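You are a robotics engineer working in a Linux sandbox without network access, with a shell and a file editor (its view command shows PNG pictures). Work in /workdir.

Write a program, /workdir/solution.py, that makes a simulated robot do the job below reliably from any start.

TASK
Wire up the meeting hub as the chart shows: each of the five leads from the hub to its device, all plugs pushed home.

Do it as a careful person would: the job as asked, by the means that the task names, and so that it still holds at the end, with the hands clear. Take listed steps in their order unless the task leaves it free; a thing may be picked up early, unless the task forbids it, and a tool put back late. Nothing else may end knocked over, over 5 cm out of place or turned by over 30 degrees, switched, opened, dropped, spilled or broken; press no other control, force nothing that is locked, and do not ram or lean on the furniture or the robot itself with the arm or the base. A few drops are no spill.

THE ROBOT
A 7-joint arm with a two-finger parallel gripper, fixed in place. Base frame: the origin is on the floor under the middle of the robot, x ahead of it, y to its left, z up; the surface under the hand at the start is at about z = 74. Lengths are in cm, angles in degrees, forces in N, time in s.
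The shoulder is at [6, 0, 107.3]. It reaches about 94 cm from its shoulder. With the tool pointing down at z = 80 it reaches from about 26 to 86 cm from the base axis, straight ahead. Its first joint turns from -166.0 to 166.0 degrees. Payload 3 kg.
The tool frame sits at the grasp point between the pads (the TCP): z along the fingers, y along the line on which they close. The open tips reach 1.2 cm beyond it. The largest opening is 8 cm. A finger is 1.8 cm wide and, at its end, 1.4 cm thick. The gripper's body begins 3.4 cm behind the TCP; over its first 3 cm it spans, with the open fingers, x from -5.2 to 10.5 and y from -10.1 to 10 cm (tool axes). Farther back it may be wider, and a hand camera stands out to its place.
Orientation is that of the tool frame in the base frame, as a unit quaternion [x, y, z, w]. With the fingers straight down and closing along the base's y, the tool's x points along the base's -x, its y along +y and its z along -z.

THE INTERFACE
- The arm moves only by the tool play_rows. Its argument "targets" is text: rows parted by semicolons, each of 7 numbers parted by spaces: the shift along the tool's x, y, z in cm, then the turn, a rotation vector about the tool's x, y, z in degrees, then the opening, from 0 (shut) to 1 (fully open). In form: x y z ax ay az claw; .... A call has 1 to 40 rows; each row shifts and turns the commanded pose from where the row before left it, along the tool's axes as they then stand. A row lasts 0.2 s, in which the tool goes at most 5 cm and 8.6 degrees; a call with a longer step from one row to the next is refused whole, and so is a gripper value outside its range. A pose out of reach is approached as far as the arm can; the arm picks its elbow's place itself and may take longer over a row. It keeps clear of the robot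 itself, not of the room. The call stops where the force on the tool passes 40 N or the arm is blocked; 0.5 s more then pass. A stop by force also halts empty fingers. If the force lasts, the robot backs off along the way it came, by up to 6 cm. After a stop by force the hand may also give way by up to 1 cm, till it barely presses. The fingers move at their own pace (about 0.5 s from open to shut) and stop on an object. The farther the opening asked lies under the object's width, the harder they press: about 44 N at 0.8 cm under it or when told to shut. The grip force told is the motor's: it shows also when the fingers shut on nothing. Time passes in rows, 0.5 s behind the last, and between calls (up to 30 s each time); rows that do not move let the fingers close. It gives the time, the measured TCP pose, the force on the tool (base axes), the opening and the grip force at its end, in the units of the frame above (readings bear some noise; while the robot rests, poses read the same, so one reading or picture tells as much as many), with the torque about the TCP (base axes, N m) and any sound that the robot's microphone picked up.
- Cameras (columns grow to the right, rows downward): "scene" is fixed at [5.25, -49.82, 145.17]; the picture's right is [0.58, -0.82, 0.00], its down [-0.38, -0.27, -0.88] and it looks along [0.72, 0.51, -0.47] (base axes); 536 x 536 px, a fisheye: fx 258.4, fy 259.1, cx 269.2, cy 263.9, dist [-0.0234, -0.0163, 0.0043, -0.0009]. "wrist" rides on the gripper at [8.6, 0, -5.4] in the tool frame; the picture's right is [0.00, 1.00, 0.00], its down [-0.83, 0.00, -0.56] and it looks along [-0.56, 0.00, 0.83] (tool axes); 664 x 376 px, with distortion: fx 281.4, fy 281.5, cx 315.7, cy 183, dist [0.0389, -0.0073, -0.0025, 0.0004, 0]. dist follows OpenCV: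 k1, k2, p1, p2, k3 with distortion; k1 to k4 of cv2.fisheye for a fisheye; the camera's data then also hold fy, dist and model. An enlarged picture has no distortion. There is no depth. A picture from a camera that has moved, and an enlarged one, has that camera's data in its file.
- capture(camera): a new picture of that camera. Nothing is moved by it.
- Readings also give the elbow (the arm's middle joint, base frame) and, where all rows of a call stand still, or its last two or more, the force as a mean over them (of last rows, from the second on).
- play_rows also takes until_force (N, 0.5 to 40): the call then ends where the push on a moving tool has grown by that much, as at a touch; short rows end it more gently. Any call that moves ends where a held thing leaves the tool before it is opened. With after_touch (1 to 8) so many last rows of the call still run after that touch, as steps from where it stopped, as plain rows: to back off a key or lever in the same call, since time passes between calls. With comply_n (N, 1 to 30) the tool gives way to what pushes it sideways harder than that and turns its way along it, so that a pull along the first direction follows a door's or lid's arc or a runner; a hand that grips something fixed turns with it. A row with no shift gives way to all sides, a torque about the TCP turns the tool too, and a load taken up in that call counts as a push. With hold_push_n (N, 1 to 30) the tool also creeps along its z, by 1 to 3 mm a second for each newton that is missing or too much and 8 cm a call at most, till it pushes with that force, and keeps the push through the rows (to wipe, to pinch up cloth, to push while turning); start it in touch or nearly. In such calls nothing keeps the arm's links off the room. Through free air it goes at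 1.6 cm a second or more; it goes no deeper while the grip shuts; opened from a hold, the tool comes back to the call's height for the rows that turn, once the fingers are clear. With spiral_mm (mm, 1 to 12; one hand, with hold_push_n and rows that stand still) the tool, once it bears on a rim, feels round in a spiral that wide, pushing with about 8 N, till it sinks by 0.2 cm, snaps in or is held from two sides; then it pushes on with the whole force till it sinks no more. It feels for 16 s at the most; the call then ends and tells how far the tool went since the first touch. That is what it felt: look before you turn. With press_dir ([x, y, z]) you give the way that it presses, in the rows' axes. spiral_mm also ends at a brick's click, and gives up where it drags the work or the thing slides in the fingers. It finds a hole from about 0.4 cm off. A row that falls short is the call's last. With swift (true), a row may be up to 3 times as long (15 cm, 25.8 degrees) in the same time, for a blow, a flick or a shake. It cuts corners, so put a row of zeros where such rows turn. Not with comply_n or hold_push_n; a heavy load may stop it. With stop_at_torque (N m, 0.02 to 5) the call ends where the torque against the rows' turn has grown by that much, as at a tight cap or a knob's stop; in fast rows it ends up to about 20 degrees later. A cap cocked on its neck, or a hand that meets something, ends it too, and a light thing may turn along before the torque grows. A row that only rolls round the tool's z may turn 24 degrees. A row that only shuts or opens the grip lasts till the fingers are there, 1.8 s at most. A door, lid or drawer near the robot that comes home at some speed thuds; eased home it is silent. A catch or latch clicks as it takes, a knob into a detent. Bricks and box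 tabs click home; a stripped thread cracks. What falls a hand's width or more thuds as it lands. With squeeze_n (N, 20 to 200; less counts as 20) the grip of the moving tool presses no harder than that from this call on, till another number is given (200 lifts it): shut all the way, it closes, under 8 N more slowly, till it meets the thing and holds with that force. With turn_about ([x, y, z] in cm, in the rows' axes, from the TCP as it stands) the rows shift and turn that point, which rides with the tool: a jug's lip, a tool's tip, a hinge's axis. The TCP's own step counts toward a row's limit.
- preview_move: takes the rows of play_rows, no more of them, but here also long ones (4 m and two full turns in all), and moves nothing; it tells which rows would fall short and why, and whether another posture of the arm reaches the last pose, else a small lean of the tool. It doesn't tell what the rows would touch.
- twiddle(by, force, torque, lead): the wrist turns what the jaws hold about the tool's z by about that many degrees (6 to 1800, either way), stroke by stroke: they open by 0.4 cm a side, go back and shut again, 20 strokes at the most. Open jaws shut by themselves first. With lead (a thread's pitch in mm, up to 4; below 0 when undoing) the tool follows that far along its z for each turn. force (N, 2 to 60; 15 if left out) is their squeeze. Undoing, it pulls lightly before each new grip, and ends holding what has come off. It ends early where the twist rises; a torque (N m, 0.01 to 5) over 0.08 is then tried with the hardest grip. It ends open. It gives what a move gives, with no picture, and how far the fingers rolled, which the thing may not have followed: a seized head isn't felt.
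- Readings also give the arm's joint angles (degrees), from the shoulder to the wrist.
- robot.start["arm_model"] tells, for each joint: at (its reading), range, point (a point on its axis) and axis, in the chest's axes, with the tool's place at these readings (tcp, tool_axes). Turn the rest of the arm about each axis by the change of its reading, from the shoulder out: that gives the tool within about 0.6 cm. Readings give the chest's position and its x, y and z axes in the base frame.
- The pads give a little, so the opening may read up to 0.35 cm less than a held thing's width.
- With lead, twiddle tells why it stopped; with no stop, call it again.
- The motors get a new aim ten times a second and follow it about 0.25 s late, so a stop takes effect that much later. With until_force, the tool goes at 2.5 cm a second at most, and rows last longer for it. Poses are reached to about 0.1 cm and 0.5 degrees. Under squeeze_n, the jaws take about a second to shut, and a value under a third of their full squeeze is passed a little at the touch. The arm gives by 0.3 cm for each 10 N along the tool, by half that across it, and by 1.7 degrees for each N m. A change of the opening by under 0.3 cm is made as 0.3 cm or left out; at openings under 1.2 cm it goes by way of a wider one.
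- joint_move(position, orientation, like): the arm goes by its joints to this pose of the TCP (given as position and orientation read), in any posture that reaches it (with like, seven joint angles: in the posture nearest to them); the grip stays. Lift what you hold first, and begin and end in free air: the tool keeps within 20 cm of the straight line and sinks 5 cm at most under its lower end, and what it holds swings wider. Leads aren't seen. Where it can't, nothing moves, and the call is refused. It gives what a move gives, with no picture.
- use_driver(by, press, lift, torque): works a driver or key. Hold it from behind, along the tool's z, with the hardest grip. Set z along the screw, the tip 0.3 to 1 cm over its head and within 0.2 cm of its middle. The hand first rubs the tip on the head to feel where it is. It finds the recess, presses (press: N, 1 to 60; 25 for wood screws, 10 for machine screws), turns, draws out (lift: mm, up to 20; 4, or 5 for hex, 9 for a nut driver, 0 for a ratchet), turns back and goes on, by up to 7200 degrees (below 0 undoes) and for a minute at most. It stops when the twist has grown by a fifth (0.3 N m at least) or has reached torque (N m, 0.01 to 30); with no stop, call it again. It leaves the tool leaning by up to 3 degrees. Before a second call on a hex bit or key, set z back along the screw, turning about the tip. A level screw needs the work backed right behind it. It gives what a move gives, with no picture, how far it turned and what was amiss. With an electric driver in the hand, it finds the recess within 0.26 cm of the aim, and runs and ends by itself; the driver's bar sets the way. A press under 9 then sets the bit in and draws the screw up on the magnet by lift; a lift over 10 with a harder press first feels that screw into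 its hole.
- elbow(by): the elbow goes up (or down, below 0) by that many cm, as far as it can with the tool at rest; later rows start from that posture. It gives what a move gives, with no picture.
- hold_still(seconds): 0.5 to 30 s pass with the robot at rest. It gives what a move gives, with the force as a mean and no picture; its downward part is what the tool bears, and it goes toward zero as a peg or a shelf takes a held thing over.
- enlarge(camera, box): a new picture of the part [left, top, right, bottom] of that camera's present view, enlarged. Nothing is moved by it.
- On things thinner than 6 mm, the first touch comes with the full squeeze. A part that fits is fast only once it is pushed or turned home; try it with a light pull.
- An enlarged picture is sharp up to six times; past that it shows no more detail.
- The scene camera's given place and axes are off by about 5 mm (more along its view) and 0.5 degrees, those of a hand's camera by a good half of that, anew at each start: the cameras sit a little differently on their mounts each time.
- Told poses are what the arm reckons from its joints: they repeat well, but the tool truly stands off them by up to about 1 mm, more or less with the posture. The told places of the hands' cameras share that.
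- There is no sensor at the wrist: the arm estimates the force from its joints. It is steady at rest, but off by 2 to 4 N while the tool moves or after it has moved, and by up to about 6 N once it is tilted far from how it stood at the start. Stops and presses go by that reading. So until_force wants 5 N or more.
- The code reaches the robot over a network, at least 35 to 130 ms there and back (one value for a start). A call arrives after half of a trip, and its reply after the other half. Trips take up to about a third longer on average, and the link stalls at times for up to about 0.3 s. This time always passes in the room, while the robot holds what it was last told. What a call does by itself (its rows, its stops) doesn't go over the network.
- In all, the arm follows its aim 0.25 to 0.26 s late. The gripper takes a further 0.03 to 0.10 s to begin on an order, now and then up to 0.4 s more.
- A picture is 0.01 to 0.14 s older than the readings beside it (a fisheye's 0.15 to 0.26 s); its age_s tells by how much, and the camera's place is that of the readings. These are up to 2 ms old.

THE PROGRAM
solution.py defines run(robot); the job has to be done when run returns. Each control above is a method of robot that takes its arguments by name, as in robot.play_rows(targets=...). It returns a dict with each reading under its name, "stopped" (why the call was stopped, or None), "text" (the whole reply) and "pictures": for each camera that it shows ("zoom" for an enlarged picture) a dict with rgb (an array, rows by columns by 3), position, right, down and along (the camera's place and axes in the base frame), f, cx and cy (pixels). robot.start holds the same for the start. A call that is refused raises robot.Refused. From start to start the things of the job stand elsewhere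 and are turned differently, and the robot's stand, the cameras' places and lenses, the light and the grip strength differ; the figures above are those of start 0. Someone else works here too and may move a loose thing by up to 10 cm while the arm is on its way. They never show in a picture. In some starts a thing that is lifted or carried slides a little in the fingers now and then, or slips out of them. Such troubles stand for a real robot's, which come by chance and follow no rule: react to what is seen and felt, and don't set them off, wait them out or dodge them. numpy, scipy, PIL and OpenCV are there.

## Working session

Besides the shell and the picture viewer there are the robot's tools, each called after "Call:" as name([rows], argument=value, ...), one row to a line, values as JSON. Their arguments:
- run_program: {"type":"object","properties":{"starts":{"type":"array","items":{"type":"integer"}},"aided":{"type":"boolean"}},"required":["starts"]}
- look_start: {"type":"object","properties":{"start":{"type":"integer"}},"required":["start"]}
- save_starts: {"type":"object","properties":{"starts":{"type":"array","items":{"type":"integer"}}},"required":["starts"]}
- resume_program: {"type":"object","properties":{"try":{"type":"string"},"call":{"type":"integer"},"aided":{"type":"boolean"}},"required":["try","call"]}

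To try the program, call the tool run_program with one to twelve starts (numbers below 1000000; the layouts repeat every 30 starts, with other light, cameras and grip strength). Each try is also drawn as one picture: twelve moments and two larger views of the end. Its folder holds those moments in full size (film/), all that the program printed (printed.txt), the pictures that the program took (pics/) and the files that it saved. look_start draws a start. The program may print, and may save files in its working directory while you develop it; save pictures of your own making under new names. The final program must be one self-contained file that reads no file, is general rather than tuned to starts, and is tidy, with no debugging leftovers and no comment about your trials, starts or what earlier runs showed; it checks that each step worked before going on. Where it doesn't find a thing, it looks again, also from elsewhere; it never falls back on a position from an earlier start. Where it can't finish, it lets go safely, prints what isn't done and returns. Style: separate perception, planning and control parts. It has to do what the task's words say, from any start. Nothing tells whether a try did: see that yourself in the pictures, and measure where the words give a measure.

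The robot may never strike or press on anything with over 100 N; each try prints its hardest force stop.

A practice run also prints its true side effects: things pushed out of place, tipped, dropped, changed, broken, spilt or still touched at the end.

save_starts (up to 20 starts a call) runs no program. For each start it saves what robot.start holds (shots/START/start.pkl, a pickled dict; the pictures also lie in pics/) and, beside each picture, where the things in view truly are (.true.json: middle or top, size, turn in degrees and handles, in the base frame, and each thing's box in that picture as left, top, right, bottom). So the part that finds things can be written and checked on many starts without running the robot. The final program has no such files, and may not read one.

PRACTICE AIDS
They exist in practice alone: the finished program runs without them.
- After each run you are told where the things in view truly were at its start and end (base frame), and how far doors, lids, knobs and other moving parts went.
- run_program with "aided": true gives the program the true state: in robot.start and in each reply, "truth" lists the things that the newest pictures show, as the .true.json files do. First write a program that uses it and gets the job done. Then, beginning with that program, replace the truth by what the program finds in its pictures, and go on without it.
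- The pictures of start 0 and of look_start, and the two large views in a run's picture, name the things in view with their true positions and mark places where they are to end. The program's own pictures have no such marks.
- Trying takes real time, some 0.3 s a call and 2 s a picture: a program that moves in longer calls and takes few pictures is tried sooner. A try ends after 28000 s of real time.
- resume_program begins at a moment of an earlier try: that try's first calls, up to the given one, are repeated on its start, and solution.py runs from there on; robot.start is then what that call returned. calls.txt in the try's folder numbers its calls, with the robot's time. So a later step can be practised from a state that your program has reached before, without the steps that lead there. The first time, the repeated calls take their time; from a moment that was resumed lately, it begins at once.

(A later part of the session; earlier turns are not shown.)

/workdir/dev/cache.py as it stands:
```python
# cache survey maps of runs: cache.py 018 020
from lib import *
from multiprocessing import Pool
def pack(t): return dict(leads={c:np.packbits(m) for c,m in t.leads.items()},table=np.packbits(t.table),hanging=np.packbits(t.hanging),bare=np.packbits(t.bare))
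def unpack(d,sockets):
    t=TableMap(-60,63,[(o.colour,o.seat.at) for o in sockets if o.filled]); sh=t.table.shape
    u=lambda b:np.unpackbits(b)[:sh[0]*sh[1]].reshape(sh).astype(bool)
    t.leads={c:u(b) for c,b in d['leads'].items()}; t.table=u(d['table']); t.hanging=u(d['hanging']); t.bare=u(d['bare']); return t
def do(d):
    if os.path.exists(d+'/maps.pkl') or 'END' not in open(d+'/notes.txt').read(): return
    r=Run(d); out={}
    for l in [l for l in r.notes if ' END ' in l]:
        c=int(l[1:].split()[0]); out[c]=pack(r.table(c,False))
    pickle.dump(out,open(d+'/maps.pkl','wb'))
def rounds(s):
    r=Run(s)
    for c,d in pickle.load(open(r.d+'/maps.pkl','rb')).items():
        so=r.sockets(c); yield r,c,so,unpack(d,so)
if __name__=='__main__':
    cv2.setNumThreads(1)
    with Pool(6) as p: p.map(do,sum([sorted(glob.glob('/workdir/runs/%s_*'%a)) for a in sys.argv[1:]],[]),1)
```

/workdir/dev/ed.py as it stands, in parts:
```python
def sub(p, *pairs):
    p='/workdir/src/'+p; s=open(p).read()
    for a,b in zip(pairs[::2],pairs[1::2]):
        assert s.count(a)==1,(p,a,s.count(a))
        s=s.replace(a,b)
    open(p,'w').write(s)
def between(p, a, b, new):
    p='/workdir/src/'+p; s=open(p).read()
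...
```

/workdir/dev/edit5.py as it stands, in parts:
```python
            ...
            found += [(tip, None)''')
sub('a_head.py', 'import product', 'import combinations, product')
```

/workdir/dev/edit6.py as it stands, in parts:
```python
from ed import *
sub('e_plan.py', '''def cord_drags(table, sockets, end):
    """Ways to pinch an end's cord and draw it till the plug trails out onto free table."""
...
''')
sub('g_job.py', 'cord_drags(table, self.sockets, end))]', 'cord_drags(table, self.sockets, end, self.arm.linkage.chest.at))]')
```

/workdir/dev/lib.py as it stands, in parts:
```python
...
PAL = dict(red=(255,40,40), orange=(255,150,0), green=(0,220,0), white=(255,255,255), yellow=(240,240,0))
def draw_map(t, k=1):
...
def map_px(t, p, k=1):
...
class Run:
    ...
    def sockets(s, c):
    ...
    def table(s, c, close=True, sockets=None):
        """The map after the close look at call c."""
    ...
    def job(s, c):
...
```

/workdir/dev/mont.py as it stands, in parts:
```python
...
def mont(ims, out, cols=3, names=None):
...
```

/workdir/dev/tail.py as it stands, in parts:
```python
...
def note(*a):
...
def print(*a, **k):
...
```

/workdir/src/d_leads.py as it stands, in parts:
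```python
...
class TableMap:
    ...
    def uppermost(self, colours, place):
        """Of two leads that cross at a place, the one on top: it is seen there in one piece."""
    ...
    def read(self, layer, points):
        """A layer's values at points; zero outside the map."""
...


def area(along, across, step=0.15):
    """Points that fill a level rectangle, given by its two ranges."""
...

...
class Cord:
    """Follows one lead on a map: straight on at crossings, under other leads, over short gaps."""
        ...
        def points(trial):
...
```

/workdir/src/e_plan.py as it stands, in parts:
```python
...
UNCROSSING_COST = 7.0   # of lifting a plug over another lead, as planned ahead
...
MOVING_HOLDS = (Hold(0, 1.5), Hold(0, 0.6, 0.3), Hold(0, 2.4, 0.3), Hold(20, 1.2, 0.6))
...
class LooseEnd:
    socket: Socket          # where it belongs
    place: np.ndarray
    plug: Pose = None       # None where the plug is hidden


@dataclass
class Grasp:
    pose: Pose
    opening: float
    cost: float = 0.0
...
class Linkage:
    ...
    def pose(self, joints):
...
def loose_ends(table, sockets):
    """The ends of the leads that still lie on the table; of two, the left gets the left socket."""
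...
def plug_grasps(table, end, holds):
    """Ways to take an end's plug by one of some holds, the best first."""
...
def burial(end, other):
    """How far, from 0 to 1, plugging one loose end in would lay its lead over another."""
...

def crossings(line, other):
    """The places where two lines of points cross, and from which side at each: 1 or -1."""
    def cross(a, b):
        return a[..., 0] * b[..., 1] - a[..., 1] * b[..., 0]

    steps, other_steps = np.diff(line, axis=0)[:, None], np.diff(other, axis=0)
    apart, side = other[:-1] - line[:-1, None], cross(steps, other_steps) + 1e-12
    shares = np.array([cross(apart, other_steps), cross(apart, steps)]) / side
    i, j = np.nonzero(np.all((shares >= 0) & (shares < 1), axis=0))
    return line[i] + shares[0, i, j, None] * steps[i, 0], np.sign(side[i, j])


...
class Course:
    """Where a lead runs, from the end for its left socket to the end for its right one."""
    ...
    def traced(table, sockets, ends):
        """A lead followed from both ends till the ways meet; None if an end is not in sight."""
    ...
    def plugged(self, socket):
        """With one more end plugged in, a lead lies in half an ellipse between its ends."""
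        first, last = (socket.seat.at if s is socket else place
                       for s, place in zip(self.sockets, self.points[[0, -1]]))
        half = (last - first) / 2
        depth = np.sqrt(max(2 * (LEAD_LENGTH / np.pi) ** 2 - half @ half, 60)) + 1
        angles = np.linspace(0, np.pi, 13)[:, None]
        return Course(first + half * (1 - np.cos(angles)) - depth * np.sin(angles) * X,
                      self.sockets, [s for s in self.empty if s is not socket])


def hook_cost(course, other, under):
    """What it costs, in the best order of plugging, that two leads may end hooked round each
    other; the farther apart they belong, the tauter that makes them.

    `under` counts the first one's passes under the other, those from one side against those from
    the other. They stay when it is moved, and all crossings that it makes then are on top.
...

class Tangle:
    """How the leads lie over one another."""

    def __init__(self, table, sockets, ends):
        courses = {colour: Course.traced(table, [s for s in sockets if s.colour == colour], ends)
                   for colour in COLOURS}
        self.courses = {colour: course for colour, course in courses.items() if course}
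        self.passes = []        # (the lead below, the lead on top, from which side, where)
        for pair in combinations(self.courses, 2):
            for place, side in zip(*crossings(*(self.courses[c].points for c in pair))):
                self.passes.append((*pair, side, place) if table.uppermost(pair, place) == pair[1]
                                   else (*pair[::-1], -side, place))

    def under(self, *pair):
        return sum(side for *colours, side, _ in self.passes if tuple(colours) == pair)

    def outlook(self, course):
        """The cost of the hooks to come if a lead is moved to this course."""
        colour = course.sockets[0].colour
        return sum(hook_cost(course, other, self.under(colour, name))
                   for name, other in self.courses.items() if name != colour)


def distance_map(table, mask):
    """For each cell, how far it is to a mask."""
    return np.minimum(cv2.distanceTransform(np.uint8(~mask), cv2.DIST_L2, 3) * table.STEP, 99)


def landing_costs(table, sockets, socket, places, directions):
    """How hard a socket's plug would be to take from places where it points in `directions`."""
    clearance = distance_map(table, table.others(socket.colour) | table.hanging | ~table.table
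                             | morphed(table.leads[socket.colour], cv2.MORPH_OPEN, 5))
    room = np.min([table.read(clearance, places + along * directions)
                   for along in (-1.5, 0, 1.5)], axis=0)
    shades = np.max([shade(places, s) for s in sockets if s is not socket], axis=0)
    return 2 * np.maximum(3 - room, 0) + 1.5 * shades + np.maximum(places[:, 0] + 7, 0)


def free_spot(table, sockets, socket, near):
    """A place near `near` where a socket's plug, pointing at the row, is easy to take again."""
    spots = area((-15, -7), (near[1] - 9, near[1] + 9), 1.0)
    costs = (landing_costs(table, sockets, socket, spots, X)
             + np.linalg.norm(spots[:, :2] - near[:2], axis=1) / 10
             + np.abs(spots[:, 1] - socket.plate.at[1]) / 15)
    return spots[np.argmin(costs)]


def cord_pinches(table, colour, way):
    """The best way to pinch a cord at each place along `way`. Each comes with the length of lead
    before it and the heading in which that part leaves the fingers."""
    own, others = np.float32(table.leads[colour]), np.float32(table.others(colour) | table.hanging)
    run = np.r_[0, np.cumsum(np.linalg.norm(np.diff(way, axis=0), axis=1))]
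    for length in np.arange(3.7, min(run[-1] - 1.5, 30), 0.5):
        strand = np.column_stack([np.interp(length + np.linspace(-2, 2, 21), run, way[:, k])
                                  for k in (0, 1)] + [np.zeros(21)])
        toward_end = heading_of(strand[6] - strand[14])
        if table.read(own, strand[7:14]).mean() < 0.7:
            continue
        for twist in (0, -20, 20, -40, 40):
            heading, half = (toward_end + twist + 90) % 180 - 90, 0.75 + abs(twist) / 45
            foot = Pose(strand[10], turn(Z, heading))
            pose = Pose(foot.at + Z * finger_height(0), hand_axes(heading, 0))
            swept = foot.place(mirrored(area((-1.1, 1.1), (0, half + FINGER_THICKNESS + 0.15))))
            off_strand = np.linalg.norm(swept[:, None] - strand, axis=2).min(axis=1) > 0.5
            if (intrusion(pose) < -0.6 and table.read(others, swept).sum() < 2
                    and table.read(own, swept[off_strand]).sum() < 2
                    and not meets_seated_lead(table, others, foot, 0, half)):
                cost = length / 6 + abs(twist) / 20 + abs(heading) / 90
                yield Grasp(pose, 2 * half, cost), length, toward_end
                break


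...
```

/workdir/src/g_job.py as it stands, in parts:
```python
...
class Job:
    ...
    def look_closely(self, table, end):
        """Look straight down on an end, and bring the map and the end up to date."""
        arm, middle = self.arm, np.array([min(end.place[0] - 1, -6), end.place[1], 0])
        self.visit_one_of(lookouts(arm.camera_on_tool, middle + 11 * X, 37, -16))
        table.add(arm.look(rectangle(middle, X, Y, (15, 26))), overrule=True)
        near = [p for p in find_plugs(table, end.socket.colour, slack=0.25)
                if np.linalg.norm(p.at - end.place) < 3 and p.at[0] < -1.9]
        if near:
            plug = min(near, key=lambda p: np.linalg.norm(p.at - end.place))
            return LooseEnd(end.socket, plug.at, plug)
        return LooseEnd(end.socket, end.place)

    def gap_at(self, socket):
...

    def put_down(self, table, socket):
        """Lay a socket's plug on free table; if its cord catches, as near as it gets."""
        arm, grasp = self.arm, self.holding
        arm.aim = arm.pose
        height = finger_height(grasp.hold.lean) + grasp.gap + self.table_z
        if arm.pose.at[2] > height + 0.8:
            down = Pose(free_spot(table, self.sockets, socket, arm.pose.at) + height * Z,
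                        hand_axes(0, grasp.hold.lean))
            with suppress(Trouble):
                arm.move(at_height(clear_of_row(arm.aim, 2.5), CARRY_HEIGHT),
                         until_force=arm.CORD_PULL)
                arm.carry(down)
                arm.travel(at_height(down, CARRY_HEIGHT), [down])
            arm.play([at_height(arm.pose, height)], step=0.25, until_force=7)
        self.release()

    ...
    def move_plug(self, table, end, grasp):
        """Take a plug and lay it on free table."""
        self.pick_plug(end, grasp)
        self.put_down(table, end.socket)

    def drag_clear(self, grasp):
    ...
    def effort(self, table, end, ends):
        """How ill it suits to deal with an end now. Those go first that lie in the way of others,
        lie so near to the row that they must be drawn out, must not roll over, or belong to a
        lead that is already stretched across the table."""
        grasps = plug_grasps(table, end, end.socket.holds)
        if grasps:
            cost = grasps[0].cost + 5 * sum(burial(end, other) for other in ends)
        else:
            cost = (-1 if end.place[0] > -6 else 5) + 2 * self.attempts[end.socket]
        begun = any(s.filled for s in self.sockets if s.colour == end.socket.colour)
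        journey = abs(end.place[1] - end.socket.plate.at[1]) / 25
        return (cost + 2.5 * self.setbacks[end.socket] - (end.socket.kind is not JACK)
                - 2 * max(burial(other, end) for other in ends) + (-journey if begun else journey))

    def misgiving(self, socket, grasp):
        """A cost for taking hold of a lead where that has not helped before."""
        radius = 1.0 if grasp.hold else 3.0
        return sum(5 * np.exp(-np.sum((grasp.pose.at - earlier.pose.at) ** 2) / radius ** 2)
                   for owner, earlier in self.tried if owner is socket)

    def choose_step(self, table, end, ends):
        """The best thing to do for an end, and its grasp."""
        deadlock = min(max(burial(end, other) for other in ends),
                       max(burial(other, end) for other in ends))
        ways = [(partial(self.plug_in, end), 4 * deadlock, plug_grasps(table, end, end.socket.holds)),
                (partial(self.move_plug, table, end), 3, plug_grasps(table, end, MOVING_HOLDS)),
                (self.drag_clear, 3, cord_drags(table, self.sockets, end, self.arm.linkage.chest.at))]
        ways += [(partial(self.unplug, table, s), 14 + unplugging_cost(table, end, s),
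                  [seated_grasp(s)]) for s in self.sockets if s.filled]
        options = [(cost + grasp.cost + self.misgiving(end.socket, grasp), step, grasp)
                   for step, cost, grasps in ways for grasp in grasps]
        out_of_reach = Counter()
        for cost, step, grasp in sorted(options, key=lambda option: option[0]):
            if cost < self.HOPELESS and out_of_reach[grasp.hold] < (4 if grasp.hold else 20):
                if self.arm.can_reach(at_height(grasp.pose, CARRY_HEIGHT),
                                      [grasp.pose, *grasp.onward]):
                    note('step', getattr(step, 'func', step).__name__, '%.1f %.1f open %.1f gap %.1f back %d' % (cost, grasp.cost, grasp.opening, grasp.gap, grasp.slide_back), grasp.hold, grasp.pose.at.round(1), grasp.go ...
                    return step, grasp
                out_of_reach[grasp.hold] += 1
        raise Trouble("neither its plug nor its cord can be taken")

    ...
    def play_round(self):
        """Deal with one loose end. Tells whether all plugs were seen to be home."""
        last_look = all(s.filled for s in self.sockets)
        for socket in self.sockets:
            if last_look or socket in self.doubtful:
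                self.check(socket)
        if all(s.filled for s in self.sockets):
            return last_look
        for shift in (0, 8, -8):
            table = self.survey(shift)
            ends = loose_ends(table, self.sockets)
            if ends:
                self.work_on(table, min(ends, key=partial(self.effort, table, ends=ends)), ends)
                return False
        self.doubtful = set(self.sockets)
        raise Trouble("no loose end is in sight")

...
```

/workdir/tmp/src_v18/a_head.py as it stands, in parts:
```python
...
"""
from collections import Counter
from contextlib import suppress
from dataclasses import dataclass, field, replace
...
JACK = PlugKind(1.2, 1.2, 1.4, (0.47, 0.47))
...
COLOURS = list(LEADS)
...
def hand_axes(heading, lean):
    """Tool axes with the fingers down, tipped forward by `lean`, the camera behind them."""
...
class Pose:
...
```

View /workdir/tmp/m.png

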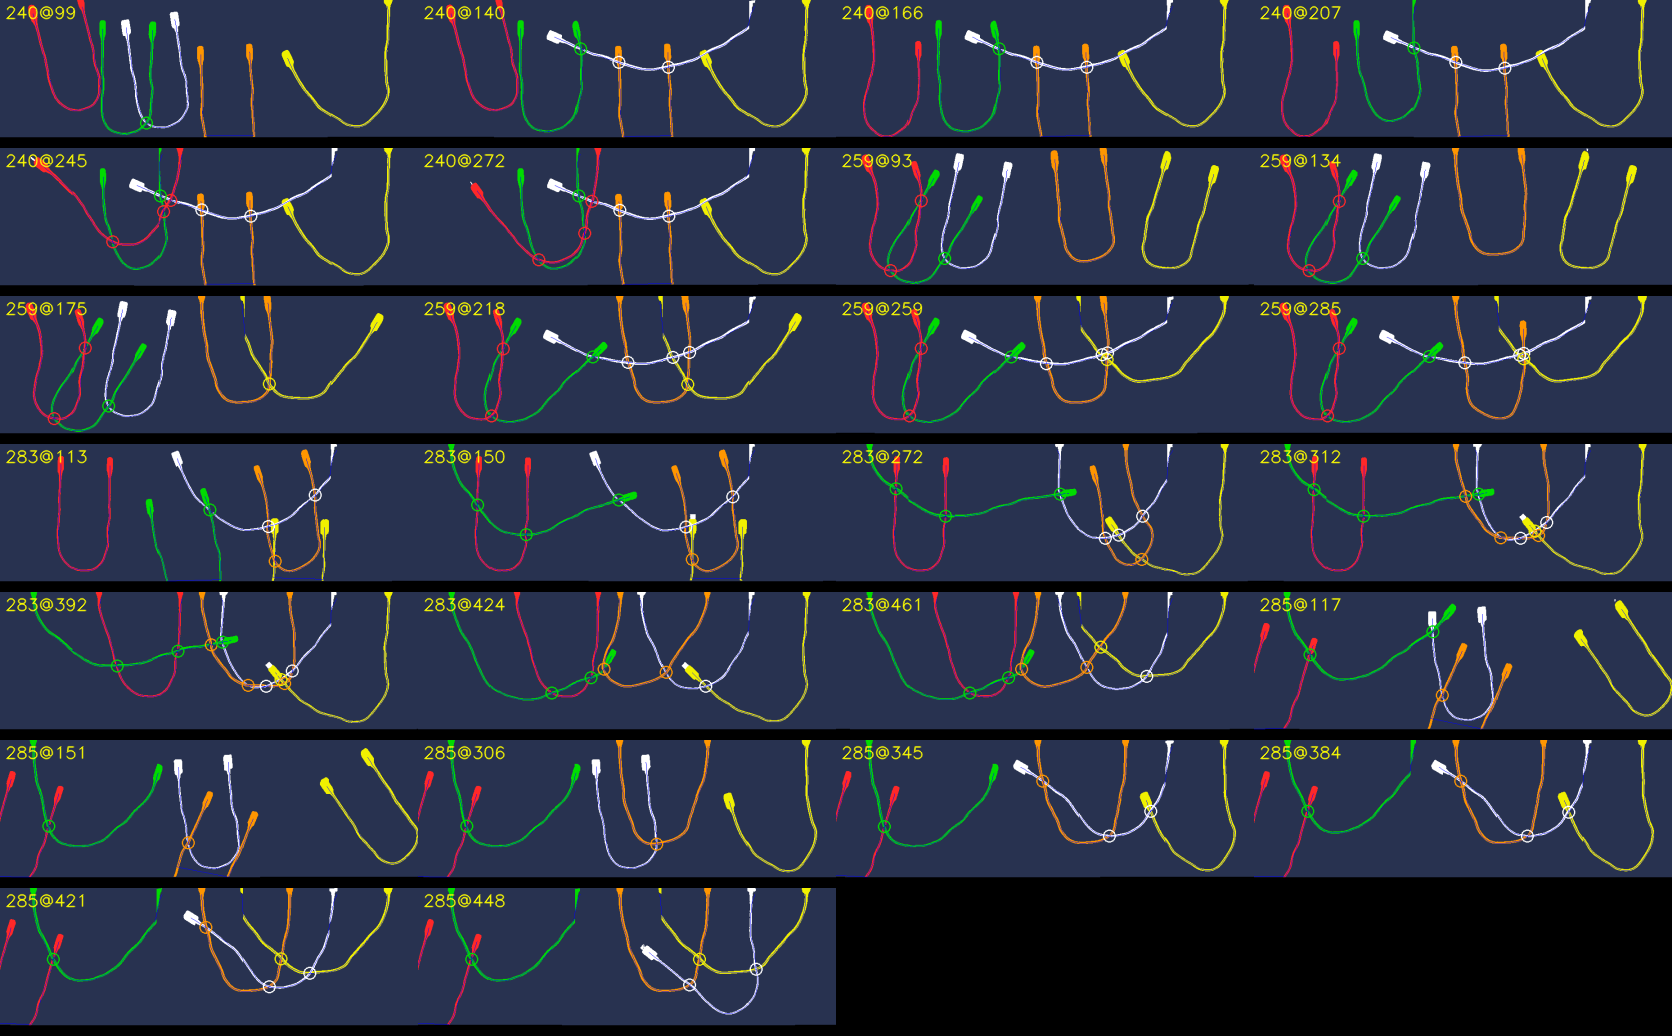

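```bash
cd /workdir/dev && timeout 100 python - <<'E'
from ed import *
s=open('/workdir/src/e_plan.py').read()
i=s.index('def crossings(line, other):'); j=s.index('def distance_map(table, mask):')
block=s[i:j]; s=s[:i]+s[j:]
k=s.index('def cord_pinches(')
s=s[:k]+block+s[k:]
open('/workdir/src/e_plan.py','w').write(s)
between('e_plan.py','def free_spot(','def crossings(','''def free_spots(table, sockets, socket, near):
    """Places round `near` to lay a socket's plug on, pointing at the row. Each comes with how
    hard it is to take again from there, the best first."""
    spots = area((-22, -7), (near[1] - 15, near[1] + 15), 1.5)
    costs = (landing_costs(table, sockets, socket, spots, X)
             + np.linalg.norm(spots[:, :2] - near[:2], axis=1) / 10
             + np.maximum(min(near[0], -5) - spots[:, 0] - 5, 0) / 4
             + np.abs(spots[:, 1] - socket.plate.at[1]) / 15)
    return [(spots[i], costs[i]) for i in np.argsort(costs)]


''')
sub('e_plan.py','''                      self.sockets, [s for s in self.empty if s is not socket])
''','''                      self.sockets, [s for s in self.empty if s is not socket])

    def moved(self, socket, spot, lifted):
        """With a loose end laid on a spot, and `lifted` cm of the lead gone along."""
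        order = 1 if socket is self.sockets[0] else -1
        rest = self.points[::order][min(int(lifted / (2 * Cord.STRIDE)), len(self.points) - 1):]
        return replace(self, points=np.vstack([spot + 2 * X, spot - 3 * X, rest])[::order])
''')
between('e_plan.py','class Tangle:','def cord_pinches(','''class Tangle:
    """How the leads lie over one another."""

    def __init__(self, table, sockets, ends):
        courses = {colour: Course.traced(table, [s for s in sockets if s.colour == colour], ends)
                   for colour in COLOURS}
        self.courses = {colour: course for colour, course in courses.items() if course}
        self.passes = defaultdict(list)     # for two leads, the sides of the first's passes under
        for pair in combinations(self.courses, 2):
            for place, side in zip(*crossings(*(self.courses[c].points for c in pair))):
                order = 1 if table.uppermost(pair, place) == pair[1] else -1
                self.passes[pair[::order]].append(side * order)

    def outlook(self, colour, course):
        """The cost of the hooks to come, with each other lead, if one is moved to a course."""
        return np.array([hook_cost(course, other, sum(self.passes[colour, name]))
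                         for name, other in self.courses.items() if name != colour])

    def plugging_cost(self, end):
        """How much worse the tangle gets if an end is plugged in now: by hooks, and by loose
        leads that lie on its own and are dragged along."""
        colour = end.socket.colour
        if colour not in self.courses:
            return 0.0
        course = self.courses[colour]
        hooks = self.outlook(colour, course.plugged(end.socket)) - self.outlook(colour, course)
        riders = sum(len(self.passes[colour, name])
                     for name, other in self.courses.items() if other.empty)
        return hooks.sum() + riders * min(end.journey / 10, 1.5)

    def uncrossing(self, end, spots):
        """Of some spots to lay an end on, the one that best takes its lead off another that it
        would end hooked round, and its cost less what it saves. None if there is none."""
        colour, choices = end.socket.colour, []
        if not any(sum(self.passes[name, colour]) for name in COLOURS):
            return None
        course = self.courses[colour]
        now = self.outlook(colour, course)
        for spot, cost in spots if now.max() >= UNCROSSING_COST else []:
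            ways = [course.moved(end.socket, spot, lifted) for lifted in (24, 14)]
            if cost < UNCROSSING_COST + 3 and ways[0].points[0, 1] > ways[0].points[-1, 1] + 3:
                saving = min((now - self.outlook(colour, way)).sum() for way in ways)
                choices += [(spot, cost - saving)] if saving > UNCROSSING_COST / 2 else []
        return min(choices, key=lambda choice: choice[1], default=None)


''')
sub('e_plan.py','''    plug: Pose = None       # None where the plug is hidden
''','''    plug: Pose = None       # None where the plug is hidden
    detour: np.ndarray = None   # where it is to be laid first, to come off another lead

    @property
    def journey(self):
        return abs(self.place[1] - self.socket.plate.at[1])
''')
sub('a_head.py','import Counter\n','import Counter, defaultdict\n')
sub('g_job.py','''            return LooseEnd(end.socket, plug.at, plug)
        return LooseEnd(end.socket, end.place)
''','''            return replace(end, place=plug.at, plug=plug)
        return replace(end, plug=None)
''',
'''    def put_down(self, table, socket):
        """Lay a socket's plug on free table; if its cord catches, as near as it gets."""''','''    def put_down(self, table, socket, spot=None):
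        """Lay a socket's plug on a spot, else on free table nearby; if its cord catches, as near
        as it gets."""''',
'''            down = Pose(free_spot(table, self.sockets, socket, arm.pose.at) + height * Z,
                        hand_axes(0, grasp.hold.lean))
''','''            if spot is None:
                spot, _ = free_spots(table, self.sockets, socket, arm.pose.at)[0]
            down = Pose(spot + height * Z, hand_axes(0, grasp.hold.lean))
''',
'''        self.put_down(table, end.socket)
''','''        self.put_down(table, end.socket, end.detour)
''',
'''        journey = abs(end.place[1] - end.socket.plate.at[1]) / 25
        return (cost + 2.5 * self.setbacks[end.socket] - (end.socket.kind is not JACK)
                - 2 * max(burial(other, end) for other in ends) + (-journey if begun else journey))
''','''        return (cost + 2.5 * self.setbacks[end.socket] - (end.socket.kind is not JACK)
                - 2 * max(burial(other, end) for other in ends)
                + end.journey / (-25 if begun else 25))

    def choose_end(self, table, ends):
        """The end to deal with next."""
        tangle = Tangle(table, self.sockets, ends)
        options = [(self.effort(table, end, ends) + tangle.plugging_cost(end), end) for end in ends]
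        for end in ends:
            grasps = plug_grasps(table, end, MOVING_HOLDS)
            way = grasps and tangle.uncrossing(
                end, free_spots(table, self.sockets, end.socket, end.place))
            if way:
                options.append((grasps[0].cost + way[1] + 4 * self.attempts[end.socket],
                                replace(end, detour=way[0])))
        note('tangle', ' '.join('%s<%s%s' % (a[0], b[0], ''.join('+' if s > 0 else '-' for s in p)) for (a, b), p in tangle.passes.items() if p), '|', ' '.join('%s%s%s %.1f' % (e.socket.colour[0], 'DH'[e.socket.on_hub], '' if e.detour is None else e.detour[:2].round(), c) for c, e in sorted(options, key=lambda o: o[0])))
        return min(options, key=lambda option: option[0])[1]
''',
'''        ways = [(partial(self.plug_in, end), 4 * deadlock, plug_grasps(table, end, end.socket.holds)),
''','''        holds = end.socket.holds if end.detour is None else ()
        ways = [(partial(self.plug_in, end), 4 * deadlock, plug_grasps(table, end, holds)),
''',
'min(ends, key=partial(self.effort, table, ends=ends))','self.choose_end(table, ends)')
E
cat > t20.py <<'E'
# t20.py "start:round,round ..." scale : choices on recorded surveys
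from cache import *
import time
ims=[];names=[]; sc=float(sys.argv[2])
for part in sys.argv[1].split():
    s,ks=part.split(':'); ks=list(map(int,ks.split(','))) if ks else range(99)
    for k,(r,c,so,t) in enumerate(rounds(s)):
        if k>max(ks): break
        if k in ks:
            j=r.job(c); j.sockets=so; t0=time.process_time(); ends=loose_ends(t,so); print(s,k,c,end=' '); e=j.choose_end(t,ends); print('cpu %.1f'%(time.process_time()-t0))
            im=np.ascontiguousarray(draw_map(t)); tg=Tangle(t,so,ends)
            for pair in combinations(tg.courses,2):
                for p in crossings(*(tg.courses[c].points for c in pair))[0]: cv2.circle(im,tuple(map(int,map_px(t,p))),13,PAL[t.uppermost(pair,p)],2)
            cv2.circle(im,tuple(map(int,map_px(t,e.place))),30,(255,0,255),2)
            if e.detour is not None: cv2.arrowedLine(im,tuple(map(int,map_px(t,e.place))),tuple(map(int,map_px(t,e.detour))),(0,255,255),3)
            ims.append(cv2.resize(im[:,150:1080],None,fx=sc,fy=sc,interpolation=cv2.INTER_AREA)); names.append('%s@%d'%(s,c))
mont(ims,'/workdir/tmp/m.png',int(1700/(930*sc)),names)
E
time timeout 500 python t20.py "240:0,2,3 259:0,4,7,8 275:0,1,4,5,6,7,8 272:0,1,2,5 283:0,2 285:0,1 260:0,1" 0.45
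```

```text
240 0 62 tangle w<g+ | gH[-7.  1.] -3.4 yD -2.2 gD[-10.  18.] -1.1 oH -0.5 oD 1.7 yH 2.2 wD 4.0 rH 6.9 gD 7.2 rD 8.6 gH 16.1 wH 17.5 | cpu 5.2
240 2 140 tangle o<w+- w<g+ | gH[-14.  16.] -5.2 gD[-7. 18.] 1.4 oH 1.5 yH 2.6 oD 3.6 rD 8.6 gD 8.7 rH 9.0 gH 11.0 wH 12.4 | cpu 3.7
240 3 166 tangle o<w+- w<g+ | gH[-14.  16.] -5.2 gD[-7. 18.] 1.3 oH 1.5 yH 2.6 oD 3.6 gD 6.7 rH 7.1 rD 8.6 gH 11.0 wH 12.5 | cpu 3.9
259 0 66 tangle g<r+- w<g+ | gH[-18.   8.] -5.6 rH -2.1 yH -1.4 oH -1.1 yD -0.9 gD[-13.  20.] 0.1 oD 0.5 rD 9.1 gD 11.6 wD 12.0 gH 17.1 wH 23.2 | cpu 4.8
259 4 218 tangle g<r+- o<w+- o<y- w<g+ y<w+ | gH[-18.  12.] -5.6 wH[-10.  12.] -2.5 gD[-7. 13.] -1.7 yD -0.9 oD 1.6 gD 8.5 rD 8.6 rH 9.7 wH 11.2 gH 12.6 | cpu 4.5
259 7 326 tangle g<r+- o<w+- o<y- w<g+ y<w+ | gH[-18.  11.] -3.9 wH[-8. 10.] -3.1 gD[-7. 11.] -1.4 gD 8.5 rD 8.6 rH 9.9 wH 10.9 gH 13.2 | cpu 4.0
259 8 365 tangle g<o- o<w- o<y- w<g+ y<w+ | rH -1.0 gH 2.1 gD 4.1 rD 8.6 | cpu 2.5
275 0 76 tangle r<g- g<r- w<g+ g<w+ | gH[-20.   0.] -11.4 wH[-19.  25.] -8.8 yD -0.9 oD 0.0 yH 1.8 wD 3.4 oH 6.6 gD 7.7 wH 8.8 gH 9.8 rD 11.9 rH 12.2 | cpu 7.5
275 1 116 tangle w<g+ g<w+ | gH[-20.   0.] -8.6 wH[-8. 20.] -4.7 yD -0.9 oD 0.0 yH 2.0 wD 3.4 rD 5.6 oH 6.6 wH 8.8 gH 9.2 rH 10.8 | cpu 4.1
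275 4 232 tangle o<y- w<g+ g<w+ | gH[-20.   0.] -8.3 wH[-19.  17.] -4.8 wD -0.4 rD 5.6 oH 7.0 wH 8.9 gH 9.2 rH 10.8 | cpu 3.5
275 5 275 tangle o<w+- o<y- w<g+ g<w+ y<w+ | oH 1.7 rD 5.6 wH 6.7 gH 12.2 rH 12.3 | cpu 0.9
275 6 314 tangle o<w+- o<y- w<g+ g<w+ y<w+ | rD 5.6 wH 6.7 gH 12.2 rH 13.0 | cpu 0.7
275 7 340 tangle o<y- w<g+ g<w+ y<w+ | wH[-16.  13.] -8.0 rH 4.1 rD 5.6 wH 7.8 gH 11.7 | cpu 1.9
275 8 370 tangle o<w+- o<y- w<g+ g<w+ y<w+ | rH 2.7 rD 5.6 wH 8.1 gH 9.0 | cpu 1.3
272 0 72 tangle w<r+ w<g- | yH -2.0 yD -0.9 gD -0.6 oD 0.2 rD 1.2 oH 5.1 gH 5.7 wH 8.6 wD 13.2 rH 14.8 | cpu 1.4
272 1 108 tangle w<r+ o<y- w<g- | yD -1.1 gD -0.6 rD 1.1 oD 2.9 oH 5.4 gH 5.9 wD 8.4 wH 9.2 rH 14.8 | cpu 1.3
272 2 148 tangle w<r+ o<y- w<g-+ y<w+ | yD -0.8 rD 0.2 oD 2.9 wH 4.2 gD 5.3 gH 5.4 oH 10.9 rH 14.2 | cpu 1.2
272 5 251 tangle w<r+ o<y- y<w+ | oD 3.0 rH 3.7 wH 4.0 gH 4.3 gD 11.5 oH 24.1 | cpu 1.0
283 0 73 tangle y<o+ w<g+ | gD -1.0 wD -0.5 oD 0.1 yD 3.0 rD 5.4 oH 6.1 gH 8.4 yH 11.5 rH 16.0 wH 22.2 | cpu 1.4
283 2 150 tangle r<g+- o<w+- y<o+ w<g+ | oD 0.9 yD 2.9 gH 3.6 rD 7.1 yH 8.7 rH 13.6 oH 14.5 wH 20.2 | cpu 1.2
285 0 76 tangle o<g-+ w<o- w<g+ | gD -1.0 yD -0.3 oD 2.4 yH 2.8 wD 5.7 rH 5.7 rD 5.8 oH 6.4 gH 6.5 wH 25.0 | cpu 1.5
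285 1 117 tangle r<g- w<o- w<g+ | yD -0.3 gH -0.2 oD 0.8 yH 2.6 oH 4.0 rH 5.6 wD 5.7 rD 7.3 wH 28.6 | cpu 1.3
260 0 66 tangle r<g- w<r+- w<g+ | yD -1.8 yH -1.6 gH -0.3 oD 0.1 gD 0.8 rD 4.0 rH 6.8 oH 7.1 wD 16.4 wH 22.9 | cpu 1.2
260 1 108 tangle r<g- o<w+- w<g+ | yD -1.8 yH -1.5 oD 0.7 gD 0.8 gH 3.1 rD 4.0 rH 5.7 oH 8.0 wH 17.3 | cpu 1.1
real	1m7.349s
user	1m5.019s
sys	0m1.705s
```

View /workdir/tmp/m.png

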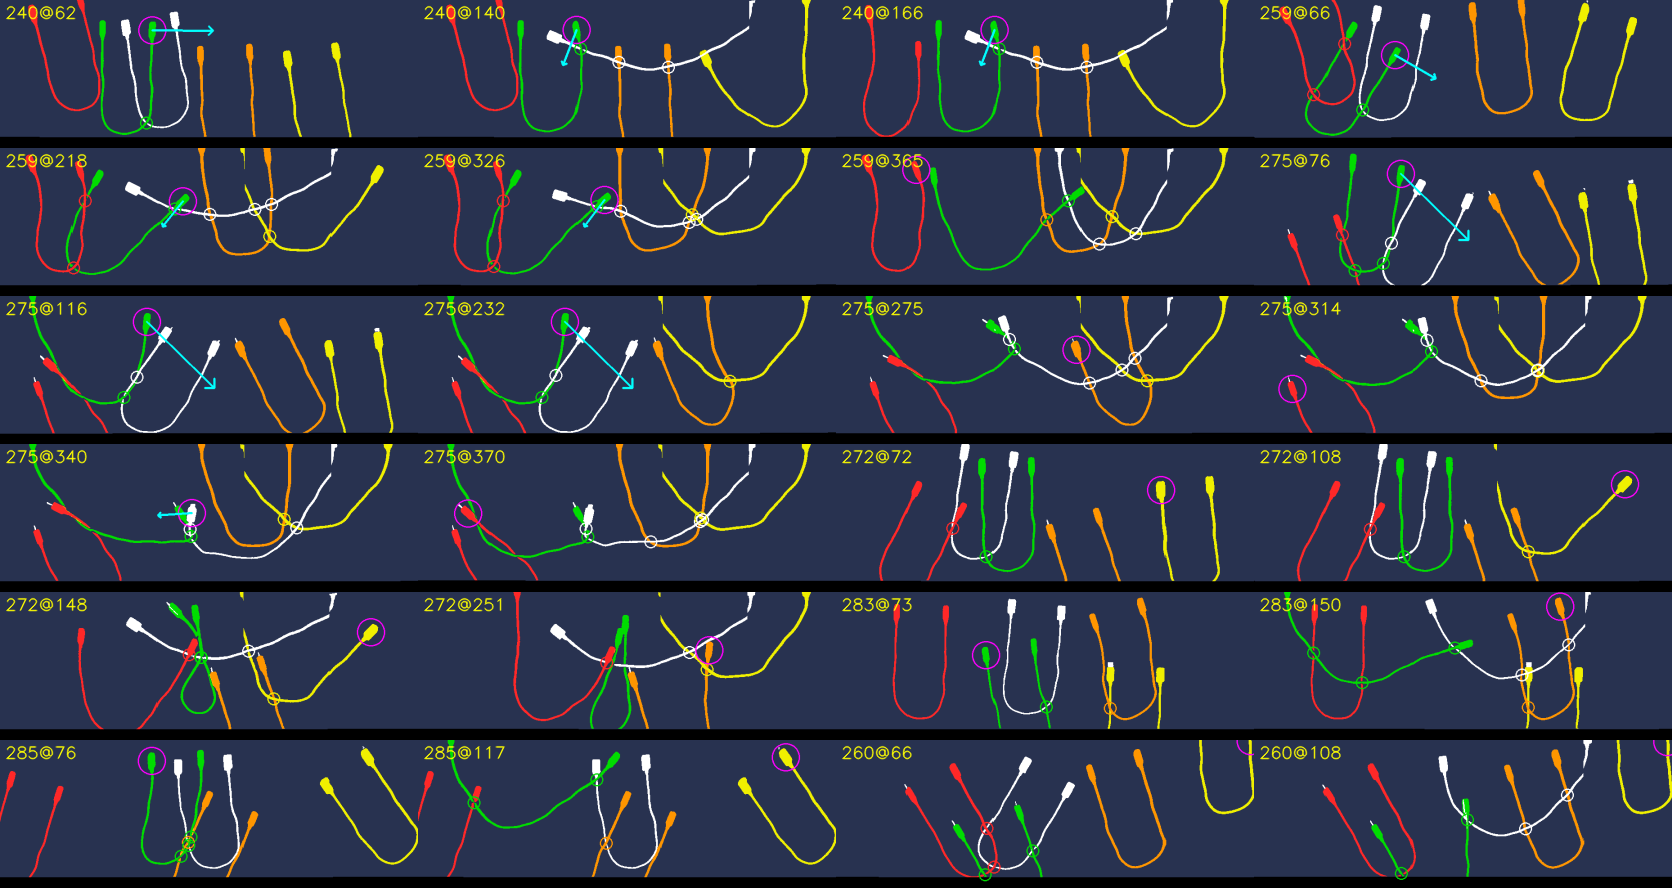

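```bash
cd /workdir; ls; wc -l src/*.py dev/*.py; cat build.sh
```

```text
build.sh
dev
pics
runs
shots
solution.py
src
start0
tmp
   192 src/a_head.py
   187 src/b_sockets.py
    80 src/c_chart.py
   303 src/d_leads.py
   621 src/e_plan.py
   158 src/f_control.py
   514 src/g_job.py
    47 dev/ba0.py
    49 dev/base.py
    21 dev/c1.py
    31 dev/c2.py
    21 dev/cache.py
    21 dev/d1.py
     7 dev/d2.py
    29 dev/e1.py
    31 dev/e2.py
    57 dev/e3.py
    11 dev/e4.py
    58 dev/e5.py
    10 dev/ed.py
   120 dev/edit1.py
   515 dev/edit2.py
   435 dev/edit3.py
    58 dev/edit4.py
    19 dev/edit5.py
    16 dev/edit6.py
    10 dev/ends.py
     7 dev/first.py
    23 dev/geo.py
    18 dev/held.py
    36 dev/k1.py
    11 dev/k2.py
    31 dev/k3.py
    15 dev/k4.py
     8 dev/k5.py
     6 dev/k6.py
    12 dev/k7.py
     9 dev/last.py
    73 dev/lib.py
    21 dev/m1.py
    10 dev/m2.py
    15 dev/mont.py
     3 dev/pics.py
     8 dev/pm.py
     8 dev/rep.py
     7 dev/show.py
    24 dev/summ.py
    12 dev/t1.py
    16 dev/t10.py
     3 dev/t11.py
    18 dev/t12.py
    12 dev/t13.py
    17 dev/t2.py
    17 dev/t20.py
    40 dev/t3.py
    28 dev/t4.py
    26 dev/t5.py
    11 dev/t6.py
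    17 dev/t7.py
    18 dev/t8.py
    19 dev/t9.py
    40 dev/tail.py
    39 dev/x_roll.py
     8 dev/z1.py
     9 dev/z2.py
  4316 total
#!/bin/sh
cd /workdir && cat src/*.py dev/tail.py > solution.py && echo "$1" >> solution.py && python -m py_compile solution.py && rm -rf __pycache__
```

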